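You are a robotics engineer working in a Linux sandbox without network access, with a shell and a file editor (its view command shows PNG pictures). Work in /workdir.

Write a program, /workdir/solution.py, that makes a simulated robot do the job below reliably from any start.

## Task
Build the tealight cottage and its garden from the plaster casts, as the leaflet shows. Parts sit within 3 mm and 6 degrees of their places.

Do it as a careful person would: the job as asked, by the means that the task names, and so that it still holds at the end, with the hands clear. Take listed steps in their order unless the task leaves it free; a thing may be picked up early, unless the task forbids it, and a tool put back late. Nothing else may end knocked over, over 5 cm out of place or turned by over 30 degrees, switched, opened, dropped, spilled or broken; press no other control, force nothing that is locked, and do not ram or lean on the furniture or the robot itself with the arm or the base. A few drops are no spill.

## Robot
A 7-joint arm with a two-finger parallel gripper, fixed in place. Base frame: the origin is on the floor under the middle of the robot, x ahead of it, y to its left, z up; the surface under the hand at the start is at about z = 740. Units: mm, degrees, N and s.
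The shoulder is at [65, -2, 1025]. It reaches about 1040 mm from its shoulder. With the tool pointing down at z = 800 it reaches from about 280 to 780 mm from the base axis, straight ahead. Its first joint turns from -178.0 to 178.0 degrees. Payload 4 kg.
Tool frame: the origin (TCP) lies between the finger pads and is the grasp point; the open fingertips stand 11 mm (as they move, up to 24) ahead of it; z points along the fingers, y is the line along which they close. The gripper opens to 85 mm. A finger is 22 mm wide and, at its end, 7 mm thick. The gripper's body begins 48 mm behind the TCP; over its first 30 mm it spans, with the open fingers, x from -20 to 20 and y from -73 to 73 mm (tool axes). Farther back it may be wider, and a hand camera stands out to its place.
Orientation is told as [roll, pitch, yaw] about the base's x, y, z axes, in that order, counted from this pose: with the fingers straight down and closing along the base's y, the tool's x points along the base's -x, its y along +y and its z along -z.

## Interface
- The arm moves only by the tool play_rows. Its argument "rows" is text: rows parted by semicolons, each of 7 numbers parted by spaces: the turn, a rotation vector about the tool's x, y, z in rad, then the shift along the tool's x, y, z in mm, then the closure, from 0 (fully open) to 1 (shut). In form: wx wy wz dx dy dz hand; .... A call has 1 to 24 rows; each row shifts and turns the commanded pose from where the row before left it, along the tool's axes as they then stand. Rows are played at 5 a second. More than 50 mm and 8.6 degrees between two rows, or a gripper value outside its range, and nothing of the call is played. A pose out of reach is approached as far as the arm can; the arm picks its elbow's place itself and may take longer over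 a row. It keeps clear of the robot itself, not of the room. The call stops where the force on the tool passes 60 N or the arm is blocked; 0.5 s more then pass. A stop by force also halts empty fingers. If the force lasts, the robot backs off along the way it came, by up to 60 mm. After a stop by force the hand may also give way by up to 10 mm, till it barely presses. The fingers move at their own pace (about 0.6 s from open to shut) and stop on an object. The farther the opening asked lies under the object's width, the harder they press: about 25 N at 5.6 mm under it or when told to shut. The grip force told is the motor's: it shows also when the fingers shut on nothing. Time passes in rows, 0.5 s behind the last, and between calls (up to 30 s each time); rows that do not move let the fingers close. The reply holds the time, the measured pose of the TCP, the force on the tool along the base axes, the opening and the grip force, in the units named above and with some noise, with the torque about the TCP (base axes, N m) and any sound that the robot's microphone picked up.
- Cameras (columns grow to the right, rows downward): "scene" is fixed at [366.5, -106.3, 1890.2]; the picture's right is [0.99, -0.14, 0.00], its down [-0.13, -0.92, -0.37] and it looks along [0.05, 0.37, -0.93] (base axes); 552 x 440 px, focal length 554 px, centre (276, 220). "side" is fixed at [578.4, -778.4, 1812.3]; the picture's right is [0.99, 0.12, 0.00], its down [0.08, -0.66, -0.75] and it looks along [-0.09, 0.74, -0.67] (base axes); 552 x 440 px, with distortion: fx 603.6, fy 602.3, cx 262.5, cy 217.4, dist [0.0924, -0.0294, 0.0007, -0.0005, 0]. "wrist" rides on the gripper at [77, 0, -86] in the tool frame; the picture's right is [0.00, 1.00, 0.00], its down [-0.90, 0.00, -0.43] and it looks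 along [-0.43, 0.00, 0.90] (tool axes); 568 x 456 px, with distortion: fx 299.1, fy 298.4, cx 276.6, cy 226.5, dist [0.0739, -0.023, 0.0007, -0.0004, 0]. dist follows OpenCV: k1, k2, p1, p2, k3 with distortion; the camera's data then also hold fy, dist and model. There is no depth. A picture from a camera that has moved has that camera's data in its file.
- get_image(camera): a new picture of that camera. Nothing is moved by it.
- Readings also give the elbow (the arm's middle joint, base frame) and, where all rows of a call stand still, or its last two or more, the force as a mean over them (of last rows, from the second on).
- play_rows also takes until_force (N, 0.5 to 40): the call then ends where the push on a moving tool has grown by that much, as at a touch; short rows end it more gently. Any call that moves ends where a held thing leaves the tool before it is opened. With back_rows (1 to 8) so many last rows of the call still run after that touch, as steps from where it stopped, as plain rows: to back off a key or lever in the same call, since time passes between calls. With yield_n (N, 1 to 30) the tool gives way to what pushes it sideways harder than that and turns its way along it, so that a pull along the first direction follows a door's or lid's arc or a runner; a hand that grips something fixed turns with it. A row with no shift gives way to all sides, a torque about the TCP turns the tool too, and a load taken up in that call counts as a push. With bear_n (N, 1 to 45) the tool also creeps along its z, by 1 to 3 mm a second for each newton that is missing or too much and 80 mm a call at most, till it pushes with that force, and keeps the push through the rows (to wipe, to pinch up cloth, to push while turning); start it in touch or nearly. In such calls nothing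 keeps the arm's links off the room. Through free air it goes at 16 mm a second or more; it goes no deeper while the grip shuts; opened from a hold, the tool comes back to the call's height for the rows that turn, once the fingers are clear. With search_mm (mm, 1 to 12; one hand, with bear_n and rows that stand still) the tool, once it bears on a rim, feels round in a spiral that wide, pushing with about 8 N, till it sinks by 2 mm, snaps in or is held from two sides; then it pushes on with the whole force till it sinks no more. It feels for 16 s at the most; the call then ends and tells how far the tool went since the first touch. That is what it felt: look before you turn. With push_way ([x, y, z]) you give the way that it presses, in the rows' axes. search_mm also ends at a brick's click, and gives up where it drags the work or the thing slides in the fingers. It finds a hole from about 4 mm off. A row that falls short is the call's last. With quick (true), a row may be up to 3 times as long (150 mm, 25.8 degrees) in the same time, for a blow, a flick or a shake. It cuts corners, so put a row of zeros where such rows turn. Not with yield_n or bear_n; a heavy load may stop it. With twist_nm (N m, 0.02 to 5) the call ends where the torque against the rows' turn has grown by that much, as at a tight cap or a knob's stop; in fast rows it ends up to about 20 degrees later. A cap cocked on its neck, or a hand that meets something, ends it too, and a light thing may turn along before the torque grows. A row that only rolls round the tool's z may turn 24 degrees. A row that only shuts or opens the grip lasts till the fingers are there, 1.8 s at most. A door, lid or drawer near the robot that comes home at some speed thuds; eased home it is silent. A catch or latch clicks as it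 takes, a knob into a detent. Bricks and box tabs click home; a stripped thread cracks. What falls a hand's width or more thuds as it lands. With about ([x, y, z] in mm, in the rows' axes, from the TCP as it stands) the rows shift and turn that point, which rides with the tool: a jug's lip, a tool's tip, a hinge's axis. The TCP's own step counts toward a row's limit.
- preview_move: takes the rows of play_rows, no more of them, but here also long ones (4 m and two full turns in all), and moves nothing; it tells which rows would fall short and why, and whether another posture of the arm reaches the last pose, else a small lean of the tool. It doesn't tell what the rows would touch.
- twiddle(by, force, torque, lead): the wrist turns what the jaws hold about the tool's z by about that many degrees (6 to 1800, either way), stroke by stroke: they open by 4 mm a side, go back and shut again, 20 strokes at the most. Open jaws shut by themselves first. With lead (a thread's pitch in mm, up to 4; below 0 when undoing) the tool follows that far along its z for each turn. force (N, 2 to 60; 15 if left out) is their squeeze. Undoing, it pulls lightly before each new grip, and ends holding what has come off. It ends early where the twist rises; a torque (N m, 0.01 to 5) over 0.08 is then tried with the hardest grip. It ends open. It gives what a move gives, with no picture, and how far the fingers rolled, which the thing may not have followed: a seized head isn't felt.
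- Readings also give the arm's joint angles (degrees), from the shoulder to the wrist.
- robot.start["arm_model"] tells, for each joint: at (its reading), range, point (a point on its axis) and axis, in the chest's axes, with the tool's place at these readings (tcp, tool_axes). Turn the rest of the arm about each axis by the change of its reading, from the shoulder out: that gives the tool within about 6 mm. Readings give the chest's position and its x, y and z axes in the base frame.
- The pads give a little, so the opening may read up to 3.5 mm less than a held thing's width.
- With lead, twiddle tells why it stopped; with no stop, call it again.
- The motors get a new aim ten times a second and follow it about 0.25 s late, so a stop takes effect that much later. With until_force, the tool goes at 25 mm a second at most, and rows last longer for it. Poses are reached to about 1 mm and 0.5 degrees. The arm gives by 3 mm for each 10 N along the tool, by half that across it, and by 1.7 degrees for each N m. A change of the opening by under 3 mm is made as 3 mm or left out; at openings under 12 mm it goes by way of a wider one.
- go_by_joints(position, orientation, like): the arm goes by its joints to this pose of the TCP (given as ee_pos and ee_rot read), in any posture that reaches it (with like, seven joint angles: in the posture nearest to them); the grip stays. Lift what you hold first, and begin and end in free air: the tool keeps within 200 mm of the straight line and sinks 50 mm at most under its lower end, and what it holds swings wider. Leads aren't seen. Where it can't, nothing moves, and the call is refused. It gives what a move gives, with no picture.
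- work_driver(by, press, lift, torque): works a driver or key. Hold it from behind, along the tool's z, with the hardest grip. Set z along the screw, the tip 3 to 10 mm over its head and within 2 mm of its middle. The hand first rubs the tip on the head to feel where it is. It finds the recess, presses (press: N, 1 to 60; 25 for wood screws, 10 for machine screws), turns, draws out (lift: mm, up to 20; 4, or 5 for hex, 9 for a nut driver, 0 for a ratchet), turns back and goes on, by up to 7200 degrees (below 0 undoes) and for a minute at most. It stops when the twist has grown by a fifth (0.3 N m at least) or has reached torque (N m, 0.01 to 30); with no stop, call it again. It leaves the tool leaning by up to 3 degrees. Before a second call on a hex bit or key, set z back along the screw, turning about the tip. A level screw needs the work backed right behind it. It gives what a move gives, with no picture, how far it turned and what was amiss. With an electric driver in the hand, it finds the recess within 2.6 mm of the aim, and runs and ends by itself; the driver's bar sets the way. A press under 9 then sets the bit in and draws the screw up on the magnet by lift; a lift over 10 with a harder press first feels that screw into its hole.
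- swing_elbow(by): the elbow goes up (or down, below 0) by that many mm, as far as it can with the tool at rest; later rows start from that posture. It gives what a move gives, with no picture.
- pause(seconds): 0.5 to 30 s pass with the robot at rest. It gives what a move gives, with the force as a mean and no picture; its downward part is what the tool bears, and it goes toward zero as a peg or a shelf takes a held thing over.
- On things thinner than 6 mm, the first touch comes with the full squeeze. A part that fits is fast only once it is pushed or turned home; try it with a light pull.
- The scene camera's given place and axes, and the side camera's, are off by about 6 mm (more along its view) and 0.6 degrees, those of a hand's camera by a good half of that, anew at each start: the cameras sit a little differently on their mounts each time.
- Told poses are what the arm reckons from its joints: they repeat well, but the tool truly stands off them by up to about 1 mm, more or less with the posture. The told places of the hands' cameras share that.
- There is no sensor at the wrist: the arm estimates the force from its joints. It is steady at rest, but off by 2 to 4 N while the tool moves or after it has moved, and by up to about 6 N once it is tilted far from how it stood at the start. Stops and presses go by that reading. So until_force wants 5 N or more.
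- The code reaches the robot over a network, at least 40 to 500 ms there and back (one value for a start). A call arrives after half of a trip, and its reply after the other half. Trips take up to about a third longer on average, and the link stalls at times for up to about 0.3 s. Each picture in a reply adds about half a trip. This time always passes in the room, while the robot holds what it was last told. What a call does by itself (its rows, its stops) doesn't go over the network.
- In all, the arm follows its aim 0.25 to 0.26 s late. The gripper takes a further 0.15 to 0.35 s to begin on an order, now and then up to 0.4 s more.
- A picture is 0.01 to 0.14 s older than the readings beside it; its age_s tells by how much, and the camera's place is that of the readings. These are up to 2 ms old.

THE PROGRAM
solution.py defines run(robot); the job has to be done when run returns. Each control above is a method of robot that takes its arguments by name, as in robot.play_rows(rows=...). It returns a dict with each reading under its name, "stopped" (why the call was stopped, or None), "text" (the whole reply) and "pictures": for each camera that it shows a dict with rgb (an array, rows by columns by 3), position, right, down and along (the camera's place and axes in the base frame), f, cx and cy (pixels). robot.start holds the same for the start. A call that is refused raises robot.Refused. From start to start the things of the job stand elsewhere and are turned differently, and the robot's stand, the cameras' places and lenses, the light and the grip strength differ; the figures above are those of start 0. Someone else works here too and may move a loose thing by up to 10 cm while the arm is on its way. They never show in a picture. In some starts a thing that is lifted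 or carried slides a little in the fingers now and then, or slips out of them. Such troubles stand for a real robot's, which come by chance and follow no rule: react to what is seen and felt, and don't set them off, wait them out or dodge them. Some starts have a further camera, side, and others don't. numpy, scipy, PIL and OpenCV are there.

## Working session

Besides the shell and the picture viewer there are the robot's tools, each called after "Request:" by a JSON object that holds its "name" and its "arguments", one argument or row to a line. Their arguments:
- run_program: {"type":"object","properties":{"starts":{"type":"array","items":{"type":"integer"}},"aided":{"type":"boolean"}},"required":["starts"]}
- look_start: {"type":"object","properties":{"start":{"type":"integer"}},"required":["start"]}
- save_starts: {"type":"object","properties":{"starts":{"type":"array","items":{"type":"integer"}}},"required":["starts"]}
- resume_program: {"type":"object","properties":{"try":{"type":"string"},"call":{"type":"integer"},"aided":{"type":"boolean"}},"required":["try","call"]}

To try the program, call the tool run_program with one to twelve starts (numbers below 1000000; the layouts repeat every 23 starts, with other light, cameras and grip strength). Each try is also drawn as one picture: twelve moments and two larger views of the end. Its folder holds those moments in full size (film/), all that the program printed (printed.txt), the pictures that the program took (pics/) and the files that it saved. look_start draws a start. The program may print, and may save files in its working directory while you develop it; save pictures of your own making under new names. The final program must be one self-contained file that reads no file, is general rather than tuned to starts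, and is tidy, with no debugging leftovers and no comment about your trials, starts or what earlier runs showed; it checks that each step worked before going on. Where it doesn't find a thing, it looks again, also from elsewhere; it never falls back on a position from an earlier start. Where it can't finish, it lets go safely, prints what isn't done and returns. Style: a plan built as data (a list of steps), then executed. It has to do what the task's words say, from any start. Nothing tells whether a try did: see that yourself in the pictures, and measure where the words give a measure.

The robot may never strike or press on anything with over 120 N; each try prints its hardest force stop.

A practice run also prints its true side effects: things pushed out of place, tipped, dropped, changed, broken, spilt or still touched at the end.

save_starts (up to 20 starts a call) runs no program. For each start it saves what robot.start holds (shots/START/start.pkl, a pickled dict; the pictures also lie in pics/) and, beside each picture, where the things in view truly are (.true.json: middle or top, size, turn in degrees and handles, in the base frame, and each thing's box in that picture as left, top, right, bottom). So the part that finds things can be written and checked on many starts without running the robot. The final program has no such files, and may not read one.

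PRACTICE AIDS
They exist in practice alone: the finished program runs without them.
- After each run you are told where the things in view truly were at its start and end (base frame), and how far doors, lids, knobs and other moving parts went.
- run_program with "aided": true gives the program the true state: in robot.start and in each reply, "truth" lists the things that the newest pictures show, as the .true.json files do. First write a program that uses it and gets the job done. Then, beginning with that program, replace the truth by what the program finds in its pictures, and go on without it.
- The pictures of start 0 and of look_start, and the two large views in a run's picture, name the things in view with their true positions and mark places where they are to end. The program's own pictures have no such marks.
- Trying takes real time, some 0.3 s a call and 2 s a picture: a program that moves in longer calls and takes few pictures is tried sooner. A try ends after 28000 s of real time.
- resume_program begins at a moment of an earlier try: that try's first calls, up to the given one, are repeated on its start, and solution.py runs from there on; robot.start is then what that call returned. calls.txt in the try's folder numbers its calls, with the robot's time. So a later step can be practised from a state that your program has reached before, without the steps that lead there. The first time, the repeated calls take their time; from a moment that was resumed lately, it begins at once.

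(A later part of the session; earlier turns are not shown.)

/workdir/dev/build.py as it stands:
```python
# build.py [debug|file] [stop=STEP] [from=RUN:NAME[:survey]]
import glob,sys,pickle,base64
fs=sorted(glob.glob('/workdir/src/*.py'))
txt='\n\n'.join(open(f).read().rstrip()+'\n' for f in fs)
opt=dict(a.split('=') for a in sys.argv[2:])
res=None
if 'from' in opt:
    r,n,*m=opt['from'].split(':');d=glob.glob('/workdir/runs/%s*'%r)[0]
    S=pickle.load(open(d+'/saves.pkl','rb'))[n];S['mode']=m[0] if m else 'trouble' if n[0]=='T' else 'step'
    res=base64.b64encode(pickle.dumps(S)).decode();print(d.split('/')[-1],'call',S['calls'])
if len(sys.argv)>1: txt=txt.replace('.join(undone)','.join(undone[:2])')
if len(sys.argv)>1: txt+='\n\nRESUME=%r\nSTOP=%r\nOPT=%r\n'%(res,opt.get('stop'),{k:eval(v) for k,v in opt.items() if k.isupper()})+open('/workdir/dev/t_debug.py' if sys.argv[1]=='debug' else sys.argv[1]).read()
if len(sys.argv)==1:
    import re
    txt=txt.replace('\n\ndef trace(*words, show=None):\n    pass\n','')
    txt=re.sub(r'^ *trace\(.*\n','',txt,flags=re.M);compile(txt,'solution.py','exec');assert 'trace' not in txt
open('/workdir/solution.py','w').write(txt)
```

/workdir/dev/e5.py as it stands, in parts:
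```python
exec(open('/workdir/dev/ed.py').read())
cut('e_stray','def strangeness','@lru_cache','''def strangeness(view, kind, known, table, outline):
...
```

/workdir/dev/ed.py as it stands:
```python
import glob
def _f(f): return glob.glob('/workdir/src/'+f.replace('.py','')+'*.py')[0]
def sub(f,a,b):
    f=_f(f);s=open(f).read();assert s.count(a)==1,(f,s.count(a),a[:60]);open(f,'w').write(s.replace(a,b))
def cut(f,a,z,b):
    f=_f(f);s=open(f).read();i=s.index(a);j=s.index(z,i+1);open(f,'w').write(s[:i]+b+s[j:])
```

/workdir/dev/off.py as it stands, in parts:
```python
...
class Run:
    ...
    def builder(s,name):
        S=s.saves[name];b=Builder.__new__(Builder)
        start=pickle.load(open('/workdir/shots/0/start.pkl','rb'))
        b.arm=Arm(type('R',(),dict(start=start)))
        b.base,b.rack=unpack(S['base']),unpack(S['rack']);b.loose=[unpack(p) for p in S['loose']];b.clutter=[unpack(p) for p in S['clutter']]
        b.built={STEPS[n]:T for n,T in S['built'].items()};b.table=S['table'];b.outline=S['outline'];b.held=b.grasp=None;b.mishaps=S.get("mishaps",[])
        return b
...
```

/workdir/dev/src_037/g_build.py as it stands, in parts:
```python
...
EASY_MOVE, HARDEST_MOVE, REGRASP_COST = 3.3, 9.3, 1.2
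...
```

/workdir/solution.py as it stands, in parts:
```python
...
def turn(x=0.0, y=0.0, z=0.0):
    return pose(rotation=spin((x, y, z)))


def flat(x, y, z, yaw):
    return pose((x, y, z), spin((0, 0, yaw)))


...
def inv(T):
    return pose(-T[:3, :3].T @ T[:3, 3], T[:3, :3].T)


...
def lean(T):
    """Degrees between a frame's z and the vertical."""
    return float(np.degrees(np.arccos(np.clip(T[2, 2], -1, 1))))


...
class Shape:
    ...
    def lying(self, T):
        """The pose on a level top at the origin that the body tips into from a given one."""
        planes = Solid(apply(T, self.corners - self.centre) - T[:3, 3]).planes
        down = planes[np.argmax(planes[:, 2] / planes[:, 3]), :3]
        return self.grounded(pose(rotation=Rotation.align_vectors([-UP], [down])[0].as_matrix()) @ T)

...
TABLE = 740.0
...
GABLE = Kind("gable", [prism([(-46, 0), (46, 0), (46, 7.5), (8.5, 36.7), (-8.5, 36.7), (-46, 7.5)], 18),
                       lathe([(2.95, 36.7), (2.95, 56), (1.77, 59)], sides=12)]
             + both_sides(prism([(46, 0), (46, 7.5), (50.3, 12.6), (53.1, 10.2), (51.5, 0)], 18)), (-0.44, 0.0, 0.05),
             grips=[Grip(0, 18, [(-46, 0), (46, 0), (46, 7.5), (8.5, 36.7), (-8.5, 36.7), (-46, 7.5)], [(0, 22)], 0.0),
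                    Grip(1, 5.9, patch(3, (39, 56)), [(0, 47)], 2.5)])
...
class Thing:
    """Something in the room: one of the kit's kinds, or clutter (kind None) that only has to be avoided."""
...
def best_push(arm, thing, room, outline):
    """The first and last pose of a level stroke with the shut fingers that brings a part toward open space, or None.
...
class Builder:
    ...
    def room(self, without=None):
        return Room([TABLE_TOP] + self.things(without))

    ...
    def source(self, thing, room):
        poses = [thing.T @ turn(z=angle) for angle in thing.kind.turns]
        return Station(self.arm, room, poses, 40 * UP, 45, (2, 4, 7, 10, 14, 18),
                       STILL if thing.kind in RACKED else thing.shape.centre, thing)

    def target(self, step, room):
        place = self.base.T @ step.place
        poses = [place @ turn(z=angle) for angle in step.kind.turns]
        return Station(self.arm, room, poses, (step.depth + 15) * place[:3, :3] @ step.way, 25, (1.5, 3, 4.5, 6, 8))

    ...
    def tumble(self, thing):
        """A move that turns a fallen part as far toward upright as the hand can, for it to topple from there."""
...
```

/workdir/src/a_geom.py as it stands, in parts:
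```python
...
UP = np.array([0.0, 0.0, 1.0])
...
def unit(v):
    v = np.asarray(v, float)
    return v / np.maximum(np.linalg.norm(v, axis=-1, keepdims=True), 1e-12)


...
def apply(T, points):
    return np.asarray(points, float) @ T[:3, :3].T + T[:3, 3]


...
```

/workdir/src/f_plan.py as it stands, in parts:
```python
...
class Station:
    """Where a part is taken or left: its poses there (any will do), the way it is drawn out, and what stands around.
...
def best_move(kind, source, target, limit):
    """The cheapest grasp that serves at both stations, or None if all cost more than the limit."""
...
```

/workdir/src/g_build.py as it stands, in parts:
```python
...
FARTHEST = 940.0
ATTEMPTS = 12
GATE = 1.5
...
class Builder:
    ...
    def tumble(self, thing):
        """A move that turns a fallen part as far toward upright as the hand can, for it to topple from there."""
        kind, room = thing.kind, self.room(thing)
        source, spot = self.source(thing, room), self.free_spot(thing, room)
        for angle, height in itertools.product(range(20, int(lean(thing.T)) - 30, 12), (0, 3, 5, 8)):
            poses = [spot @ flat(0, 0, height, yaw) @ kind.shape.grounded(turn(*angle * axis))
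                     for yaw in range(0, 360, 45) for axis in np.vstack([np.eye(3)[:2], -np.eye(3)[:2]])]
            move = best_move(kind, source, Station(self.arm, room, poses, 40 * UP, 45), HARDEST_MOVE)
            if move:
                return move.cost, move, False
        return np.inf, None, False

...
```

```bash
cd /workdir && grep -n "class Shape" -A75 src/a_geom.py; grep -h -A6 TUMBLE runs/04[257]*/trace.txt | grep grasp
```

```text
143:class Shape:
144-    """A body made of solids, with points along all of its creases and outlines.
145-
146-    Of a `matt` body, little but the outer outline shows in a picture.
147-    """
148-
149-    def __init__(self, solids, step=2.0, matt=False):
150-        self.solids, self.matt = solids, matt
151-        self.material = [s for s in solids if not s.hole]
152-        self.corners = np.vstack([s.points for s in self.material])
153-        self.centre = (self.corners.min(0) + self.corners.max(0)) / 2
154-        self.radius = np.linalg.norm(self.corners - self.centre, axis=1).max()
155-        self.step = step
156-
157-    def grounded(self, T):
158-        """The body turned as in a pose, standing on a level top at the origin."""
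159-        T = pose(rotation=T[:3, :3]) @ shift(*-self.centre)
160-        return shift(z=-apply(T, self.corners)[:, 2].min()) @ T
161-
162-    def lying(self, T):
163-        """The pose on a level top at the origin that the body tips into from a given one."""
164-        planes = Solid(apply(T, self.corners - self.centre) - T[:3, 3]).planes
165-        down = planes[np.argmax(planes[:, 2] / planes[:, 3]), :3]
166-        return self.grounded(pose(rotation=Rotation.align_vectors([-UP], [down])[0].as_matrix()) @ T)
167-
168-    def inside(self, points):
169-        return sum((s.depth(points) > 0) * (-1 if s.hole else 1) for s in self.solids) > 0
170-
171-    @cached_property
172-    def marks(self):
173-        """Edge points, their tangents, the normals beside them, and whether they are creases."""
174-        rows = []
175-        for solid in self.solids:
176-            for a, b, n1, n2 in solid.edges():
177-                length = np.linalg.norm(b - a)
178-                count = max(1, int(length / self.step))
179-                if length > 0.3:
180-                    rows += [np.r_[a + (b - a) * (i + 0.5) / count, (b - a) / length, n1, n2] for i in range(count)]
181-        rows = np.array(rows)
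182-        points, tangents, n1, n2 = np.split(rows, 4, axis=1)
183-        angles = (np.arange(24) + 0.5) * np.pi / 12
184-        ring = np.cos(angles)[:, None, None] * n1 + np.sin(angles)[:, None, None] * np.cross(tangents, n1)
185-        filled = self.inside(points + 0.1 * ring).sum(axis=0)
186-        crease = (n1 * n2).sum(1) < np.cos(np.radians(24))
187-        keep = (filled > 0) & (filled < 24) & ((filled != 12) | ~crease)
188-        keep[np.setdiff1d(np.arange(len(rows)), np.unique(np.round(points, 2) + 0.0, axis=0, return_index=True)[1])] = False
189-        return points[keep], tangents[keep], n1[keep], n2[keep], crease[keep]
190-
191-    def hides(self, eye, points):
192-        """Which points the body hides from the eye (all in its own frame)."""
193-        reach = np.linalg.norm(points - eye, axis=1)
194-        along = np.clip((points - eye) @ (self.centre - eye) / reach ** 2, 0, 1)
195-        near = np.linalg.norm(eye + along[:, None] * (points - eye) - self.centre, axis=1) < self.radius + 1
196-        hidden = np.zeros(len(points), bool)
197-        if near.any():
198-            through = sum(s.chord(eye, points[near]) * (-1 if s.hole else 1) for s in self.solids)
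199-            hidden[near] = through * reach[near] > 0.2
200-        return hidden
201-
202-    def seen_from(self, eye):
203-        """The edge points and tangents that show from an eye in the body's frame."""
204-        points, tangents, n1, n2, crease = self.marks
205-        sight = eye - points
206-        shown = crease | ((n1 * sight).sum(1) * (n2 * sight).sum(1) < 0)
207-        points, tangents = points[shown], tangents[shown]
208-        free = ~self.hides(eye, points)
209-        return points[free], tangents[free]
grasp False 9.2 11.4 lean 52 58 tips 83 44
grasp False 3.5 18 lean 56 60 tips 136 20
grasp False 4.0 18 lean 56 60 tips 136 20
grasp False 3.7 18 lean 56 60 tips 136 20
grasp False 5.1 18 lean 57 60 tips 137 20
grasp False 4.6 18 lean 56 60 tips 136 20
grasp False 5.4 18 lean 56 60 tips 136 20
grasp False 3.9 18 lean 46 58 tips 136 32
grasp False 3.8 18 lean 46 58 tips 136 32
grasp False 3.8 18 lean 46 58 tips 136 32
grasp False 3.8 18 lean 46 58 tips 136 32
grasp False 3.8 18 lean 46 58 tips 136 32
grasp False 3.8 18 lean 56 60 tips 136 20
grasp False 4.0 18 lean 56 60 tips 136 20
grasp False 4.1 18 lean 56 60 tips 136 20
grasp False 5.7 18 lean 56 60 tips 136 20
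grasp False 4.5 18 lean 56 60 tips 136 20
grasp False 3.8 11.4 lean 0 46 tips 90 44
grasp False 3.8 11.4 lean 0 46 tips 90 44
grasp False 3.8 11.4 lean 0 46 tips 90 44
grasp False 3.9 11.4 lean 0 46 tips 90 44
grasp False 3.8 11.4 lean 0 46 tips 90 44
```

```bash
cd /workdir && python3 - <<'E'
exec(open('dev/ed.py').read())
sub('a_geom','''    def inside(self, points):''','''    def overhang(self, T):
        """How far the middle of the tilted body lies beyond its lowest corner, on the side where it would fall upright."""
        corners = apply(T, self.corners)
        return (corners[corners[:, 2].argmin()] - apply(T, self.centre)) @ unit(T[:3, 2] * (1, 1, 0))

    def inside(self, points):''')
sub('g_build','''            move = best_move(kind, source, Station(self.arm, room, poses, 40 * UP, 45), HARDEST_MOVE)
''','''            poses = [T for T in poses if kind.shape.overhang(T) > 2 + height / 2]
            move = poses and best_move(kind, source, Station(self.arm, room, poses, 40 * UP, 45), HARDEST_MOVE)
''')
sub('g_build','(0, 3, 5, 8))','(0, 4, 8))')
E
(timeout 560 python3 dev/x21.py tealight ridge "back slab" "left chimney pot" > /tmp/a.txt &  timeout 560 python3 dev/x21.py "left gable" "left fence" "left fir" "left wall" "window wall" "front left post" > /tmp/b.txt; wait); cat /tmp/a.txt /tmp/b.txt
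```

```text
tealight
   [ 0.    0.   -0.74] 253 T19 h0 w38 L57/60 6.4 (0s) | T32 h0 w38 L50/58 4.6 (0s) | T32 h0 w38 L58/58 6.1 (0s)
   [0. 0. 1.] 47 1.9D | 1.9D | 1.9D
ridge
   [0. 1. 0.] 114 -- | -- | T44 h0 w11 L50/57 5.6 (1s)
   [ 0.  0. -1.] 92 -- | -- | T68 h0 w15 L50/61 6.0 (2s)
   [0. 0. 1.] 90 1.8D | 1.8D | 1.8D
   [1. 0. 0.] 4 3.9D | 6.3R89>4.6D | 6.3R89>4.5D
back slab
   [0. 0. 1.] 108 4.3R0>2.4D | 2.4D | 2.4D
   [ 0.   -0.61 -0.79] 79 T32 h0 w5 L53/58 5.5 (1s) | T32 h0 w5 L53/58 5.5 (1s) | T44 h0 w5 L58/53 6.2 (1s)
   [ 0.   0.6 -0.8] 65 -- | T32 h0 w5 L55/60 6.1 (1s) | T32 h0 w5 L52/58 5.6 (1s)
   [ 0.27  0.   -0.96] 48 -- | -- | T56 h0 w46 L54/54 5.0 (2s)
left chimney pot
   [0.   0.   0.08] 243 3.6D | 5.4R0>0.3D | 6.8R0>0.3D
   [ 0.  0. -1.] 35 T92 h0 w14 L50/37 5.3 (1s) | T92 h0 w14 L49/37 5.3 (1s) | T92 h0 w14 L49/37 5.3 (1s)
   [0. 0. 1.] 22 0.3D | 0.3D | 0.3D
left gable
   [1. 0. 0.] 262 7.2D | 10.1R90>7.4R0>0.3D | 10.0R90>7.3R0>0.3D
   [ 0.    0.69 -0.72] 23 -- | -- | --
   [0. 0. 1.] 15 0.3D | 0.3D | 0.3D
left fence
   [ 0.    1.   -0.02] 252 8.9R0>1.8D | 10.4R0>1.8D | 10.4R91>9.0R0>1.8D
   [0. 0. 1.] 21 1.8D | 1.8D | 1.8D
   [ 0.  0. -1.] 16 T92 h0 w6 L30/57 3.5 (1s) | T92 h0 w56 L40/47 5.8 (1s) | T92 h0 w6 L29/58 4.3 (1s)
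   [ 1.    0.   -0.03] 11 4.1R91>4.4D | 4.6D | 6.7R0>1.8D
left fir
   [ 0.    0.   -0.27] 293 5.3R0>0.9D | 7.4R0>0.9D | 5.1R105>5.6R0>0.9D
   [0. 0. 1.] 7 0.9D | 0.9D | 0.9D
left wall
   [ 0.  1. -0.] 265 8.9R0>0.7D | 10.1R0>0.7D | 11.9R90>5.5R0>0.7D
   [1. 0. 0.] 16 3.9R90>4.4R0>0.7D | 6.5R0>0.7D | 4.2R0>0.7D
   [0. 0. 1.] 11 0.7D | 0.7D | 0.7D
   [ 0.  0. -1.] 8 6.1R90>4.3R0>0.7D | 4.2R180>6.4R90>4.4R0>0.7D | 4.2R180>6.4R90>4.4R0>0.7D
window wall
   [ 0.  1. -0.] 271 13.1R90>12.7R90>5.6R0>0.4D | 13.1R90>11.4R90>4.2R0>0.4D | 10.9R90>3.8D
   [0. 0. 1.] 12 0.4D | 0.4D | 0.4D
   [ 1.  0. -0.] 9 3.9R90>3.7D | 3.9R0>0.4D | 4.6R0>0.4D
   [ 0.  0. -1.] 8 6.3R90>3.8D | 4.2R180>6.2R90>3.8D | 4.2R180>6.2R90>3.8D
front left post
   [0. 0. 0.] 296 4.7D | 5.5R90>4.7D | 5.4R90>4.9R0>0.3D
   [0. 0. 1.] 4 0.3D | 0.3D | 0.3D
```

```bash
cd /workdir && cat > dev/x28.py <<'E'
exec(open('/workdir/dev/off.py').read())
R=Run('038_start57');b=R.builder('left gable');b.clutter=[]
T0=GABLE.shape.lying(turn(x=136))
for yaw in range(0,180,20):
    t=Thing(GABLE,flat(680,60,TABLE,yaw)@T0);b.loose=[t]
    c,m,f=b.tumble(t)
    s=None if m else best_push(b.arm,t,b.room(t),b.outline)
    print(yaw,round(lean(t.T)),m and 'T%d h%d w%d L%d/%d %.1f'%(lean(m.target),apply(m.target,GABLE.shape.corners)[:,2].min()-TABLE+.1,m.grasp.width,180-lean(m.source@m.grasp.tool),180-lean(m.target@m.grasp.tool),c),s and [apply(inv(t.T),T[:3,3]) for T in s])
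E
python3 dev/x28.py; python3 dev/build.py debug from=047_start57:T3 stop=ridge; sed -i 's/^ATTEMPTS = 12/ATTEMPTS = 6/' solution.py
```

```text
0 136 T19 h0 w18 L56/60 3.7 None
20 136 T44 h0 w18 L36/55 2.5 None
40 136 T56 h0 w18 L26/54 2.6 None
60 136 None [array([-37.75,   5.68,   4.53]), array([ 37.42, -14.15, -14.32])]
80 136 None [array([-37.75,   5.68,   4.53]), array([ 37.42, -14.15, -14.32])]
100 136 None [array([-37.75,   5.68,   4.53]), array([ 37.42, -14.15, -14.32])]
120 136 None [array([-37.75,   5.68,   4.53]), array([ 37.42, -14.15, -14.32])]
140 136 None [array([-37.75,   5.68,   4.53]), array([ 37.42, -14.15, -14.32])]
160 136 T56 h0 w18 L26/54 2.1 None
047_start57 call 591
```

Request:
{"name": "resume_program", "arguments": {
  "try": "047_start57",
  "call": 591
}}

```text
start 57: the program ran to its end; ended at 2185 s after 393 calls; force stops 0; side effects: none; picture: runs/050_start57/film.png
truly, at the start (base frame, mm): garden base middle [427.0, 324.0, 748.0], turned 149.0 degrees; battery tealight middle [747.0, 104.0, 757.0], turned 111.0 degrees; corner post middle [400.0, 597.0, 776.0], turned -130.0 degrees; corner post middle [501.0, 456.0, 776.0], turned 0.0 degrees; corner post middle [259.0, 648.0, 776.0], turned -175.0 degrees; corner post middle [518.0, 551.0, 776.0], turned 61.0 degrees; picket fence middle [204.0, 432.0, 764.0], turned -49.0 degrees; picket fence middle [235.0, 458.0, 764.0], turned -49.0 degrees; side wall middle [265.0, 484.0, 776.0], turned -49.0 degrees; side wall middle [295.0, 510.0, 776.0], turned -49.0 degrees; door wall middle [326.0, 536.0, 776.0], turned -49.0 degrees; window wall middle [356.0, 562.0, 776.0], turned -49.0 degrees; cottage gable middle [106.0, 695.0, 770.0], turned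 -173.0 degrees; roof slab middle [517.0, 111.0, 754.0], turned -69.0 degrees; chimney pot middle [637.0, -6.0, 752.0], turned 110.0 degrees; potted fir middle [676.0, 330.0, 769.0], turned -35.0 degrees
truly, at the end (base frame, mm): garden base middle [427.0, 324.0, 748.0], turned 149.0 degrees; battery tealight middle [415.0, 305.0, 767.0], turned 110.0 degrees; corner post middle [357.0, 301.0, 783.0], turned -31.0 degrees; corner post middle [473.0, 307.0, 783.0], turned 149.0 degrees; corner post middle [390.0, 356.0, 783.0], turned -121.0 degrees; corner post middle [440.0, 252.0, 783.0], turned 60.0 degrees; picket fence middle [204.0, 432.0, 764.0], turned -49.0 degrees; picket fence middle [235.0, 458.0, 764.0], turned -49.0 degrees; side wall middle [374.0, 329.0, 784.0], turned -120.0 degrees; side wall middle [456.0, 280.0, 784.0], turned -121.0 degrees; door wall middle [432.0, 331.0, 784.0], turned -31.0 degrees; window wall middle [399.0, 277.0, 784.0], turned -30.0 degrees; cottage gable middle [457.0, 280.0, 842.0], turned 150.0 degrees; roof slab middle [517.0, 111.0, 754.0], turned -69.0 degrees; chimney pot middle [637.0, -6.0, 752.0], turned 110.0 degrees; potted fir middle [676.0, 330.0, 769.0], turned -35.0 degrees
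ridge: no grasp suits it.
ridge: the ridge is not where it was.
ridge: no grasp suits it.
ridge: the ridge is not where it was.
ridge: no grasp suits it.
built 12 N 23.3 presses 1
```

```bash
cd /workdir; grep "TUMBLE\|PUSH\|found\|TROUBLE\|grasp \|ROOM\|down\|verify" runs/050_start57/trace.txt | cut -c1-120; python3 dev/build.py debug from=047_start109:T4 stop="front slab"; sed -i 's/^ATTEMPTS = 12/ATTEMPTS = 7/' solution.py
```

```text
[0/13] verify ridge 0.27 [ 0.36  0.71  0.31  0.39  0.45 -0.85] [-96.]
[1/17] found ridge 0.94 [697.6  61.9 747.9] [-0. -1. -0.]
PUSH [728.  83. 770.] [755.   8. 770.]
TROUBLE no grasp suits it T0 @648
TROUBLE the ridge is not where it was T1 @701
[10/55] verify ridge 0.22 [ 0.14  0.12 -0.5   0.36 -0.57 -1.05] [-116.]
[11/59] found ridge 0.84 [691.6  30.  747.9] [-0.  1.  0.]
PUSH [647.  35. 770.] [698.  96. 770.]
TROUBLE no grasp suits it T2 @769
TROUBLE the ridge is not where it was T3 @813
[20/91] verify ridge 0.23 [ 0.33  0.51  1.7   0.19  0.05 -0.53] [-113.]
[21/95] found ridge 0.87 [725.9  54.4 747.9] [ 0. -1. -0.]
TUMBLE
grasp False 5.4 11.4 lean 50 58 tips 90 44
down [-0.41  0.45  0.09] [0.9 0.6 0.4]
TROUBLE no grasp suits it T4 @891
[26/119] verify ridge 0.34 [ 0.2  -0.04  2.7  -0.46  0.86 -0.68] [-62.]
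[27/123] found ridge 0.95 [695.4  63.9 745.7] [-0.  0.  1.]
grasp True 1.7 15.7 lean 0 0 tips 0 0
[49/133] verify ridge 0.85 [ 0.73 -0.39  0.84  0.1   0.1  -0.1 ] [64.]
047_start109 call 764
```

Request:
{"name": "resume_program", "arguments": {
  "try": "047_start109",
  "call": 764
}}

```text
start 109: the program ran to its end; ended at 2069 s after 260 calls; force stops 0; side effects: none; picture: runs/051_start109/film.png
truly, at the start (base frame, mm): garden base middle [452.0, 225.0, 748.0], turned -133.0 degrees; battery tealight middle [669.0, 271.0, 757.0], turned -16.0 degrees; corner post middle [286.0, 450.0, 776.0], turned -14.0 degrees; corner post middle [519.0, 355.0, 776.0], turned -107.0 degrees; corner post middle [600.0, 305.0, 776.0], turned -88.0 degrees; corner post middle [504.0, 482.0, 776.0], turned -29.0 degrees; picket fence middle [282.0, 289.0, 764.0], turned -43.0 degrees; picket fence middle [309.0, 318.0, 764.0], turned -43.0 degrees; side wall middle [336.0, 348.0, 776.0], turned -43.0 degrees; side wall middle [363.0, 377.0, 776.0], turned -43.0 degrees; door wall middle [391.0, 406.0, 776.0], turned -43.0 degrees; window wall middle [418.0, 435.0, 776.0], turned -43.0 degrees; cottage gable middle [233.0, 259.0, 770.0], turned 44.0 degrees; roof slab middle [563.0, 21.0, 754.0], turned 105.0 degrees; chimney pot middle [776.0, 3.0, 752.0], turned 89.0 degrees; potted fir middle [653.0, -88.0, 769.0], turned -14.0 degrees
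truly, at the end (base frame, mm): garden base middle [452.0, 225.0, 748.0], turned -133.0 degrees; battery tealight middle [469.0, 209.0, 767.0], turned -14.0 degrees; corner post middle [459.0, 152.0, 783.0], turned 47.0 degrees; corner post middle [412.0, 196.0, 783.0], turned -43.0 degrees; corner post middle [478.0, 266.0, 783.0], turned -133.0 degrees; corner post middle [525.0, 222.0, 783.0], turned 137.0 degrees; picket fence middle [282.0, 289.0, 764.0], turned -43.0 degrees; picket fence middle [309.0, 318.0, 764.0], turned -43.0 degrees; side wall middle [435.0, 174.0, 784.0], turned -43.0 degrees; side wall middle [502.0, 244.0, 784.0], turned -44.0 degrees; door wall middle [445.0, 231.0, 784.0], turned -133.0 degrees; window wall middle [491.0, 187.0, 784.0], turned -133.0 degrees; cottage gable middle [436.0, 175.0, 842.0], turned -133.0 degrees; roof slab middle [445.0, 233.0, 842.0], turned -133.0 degrees; chimney pot middle [776.0, 3.0, 752.0], turned 89.0 degrees; potted fir middle [653.0, -88.0, 769.0], turned -14.0 degrees
front slab: no grasp suits it.
front slab: the slab is not where it was.
front slab: no grasp suits it.
built 14 N 34.2 presses 1
```

```bash
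cd /workdir; grep "TUMBLE\|PUSH\|found\|TROUBLE\|grasp \|ROOM\|down\|verify\|opening\|hold" runs/051_start109/trace.txt | cut -c1-120
```

```text
[0/15] verify front slab 0.42 [  -0.08    1.47    1.45    1.23   -0.69 -179.86] [-5.  4.]
[1/19] found slab 0.86 [257.7 461.  750.7] [ 0.   0.6 -0.8]
PUSH [216. 446. 773.] [230. 525. 773.]
TROUBLE no grasp suits it T0 @821
TROUBLE the slab is not where it was T1 @871
[10/57] verify front slab 0.43 [  0.27   1.58   1.59  -0.1    1.1  179.77] [-10.  10.]
[11/61] found slab 0.83 [267.1 504.1 750.7] [-0.   0.6 -0.8]
TUMBLE
grasp False 7.9 5.5 lean 54 59 tips 143 32
opening 5.0 4.5 [-1.9  1.4  1.3]
[14/64] hold 0.71 [0.9  0.6  0.72] [0. 0. 0.] [-0.41 -0.07  0.5   0.03 -0.35 -0.03]
[15/65] hold 0.86 [1.09 0.83 0.87] [0. 0. 0.] [-0.46 -0.03  0.33 -0.08 -0.19 -0.01]
down [-1.1   0.89 -0.59] [-2.4  1.9  5.9]
TROUBLE no grasp suits it T2 @959
grasp True 2.2 22 lean 20 18 tips 0 38
opening 22.1 19.4 [-0.4  0.2  1.7]
[18/81] hold 0.91 [1.25] [0. 0. 0.] [-0.09 -0.05 -0.14 -0.04 -0.28  0.05]
[19/82] hold 0.74 [1.01 0.87 0.74] [0. 0. 0.] [-0.04  0.07 -0.16 -0.07 -0.24 -0.08]
[22/83] hold 0.85 [1.11] [0. 0. 0.] [-0.03  0.06 -0.14 -0.1  -0.23 -0.11]
[25/84] hold 0.79 [1.06 0.91 0.79] [0. 0. 0.] [-0.07  0.07 -0.13 -0.12 -0.27 -0.09]
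[28/86] verify front slab 0.66 [-0.9   0.12  0.54 -1.51 -0.03 -0.11] [135. 113.]
```

```bash
cd /workdir && sed -i 's/^ATTEMPTS = 12/ATTEMPTS = 14/' src/g_build.py && python3 dev/build.py && python3 dev/lint.py && python3 dev/build.py debug
```

```text
unused local __init__ layer
attrs never read set()
lines 2282 longest 130 over 130: 0
```

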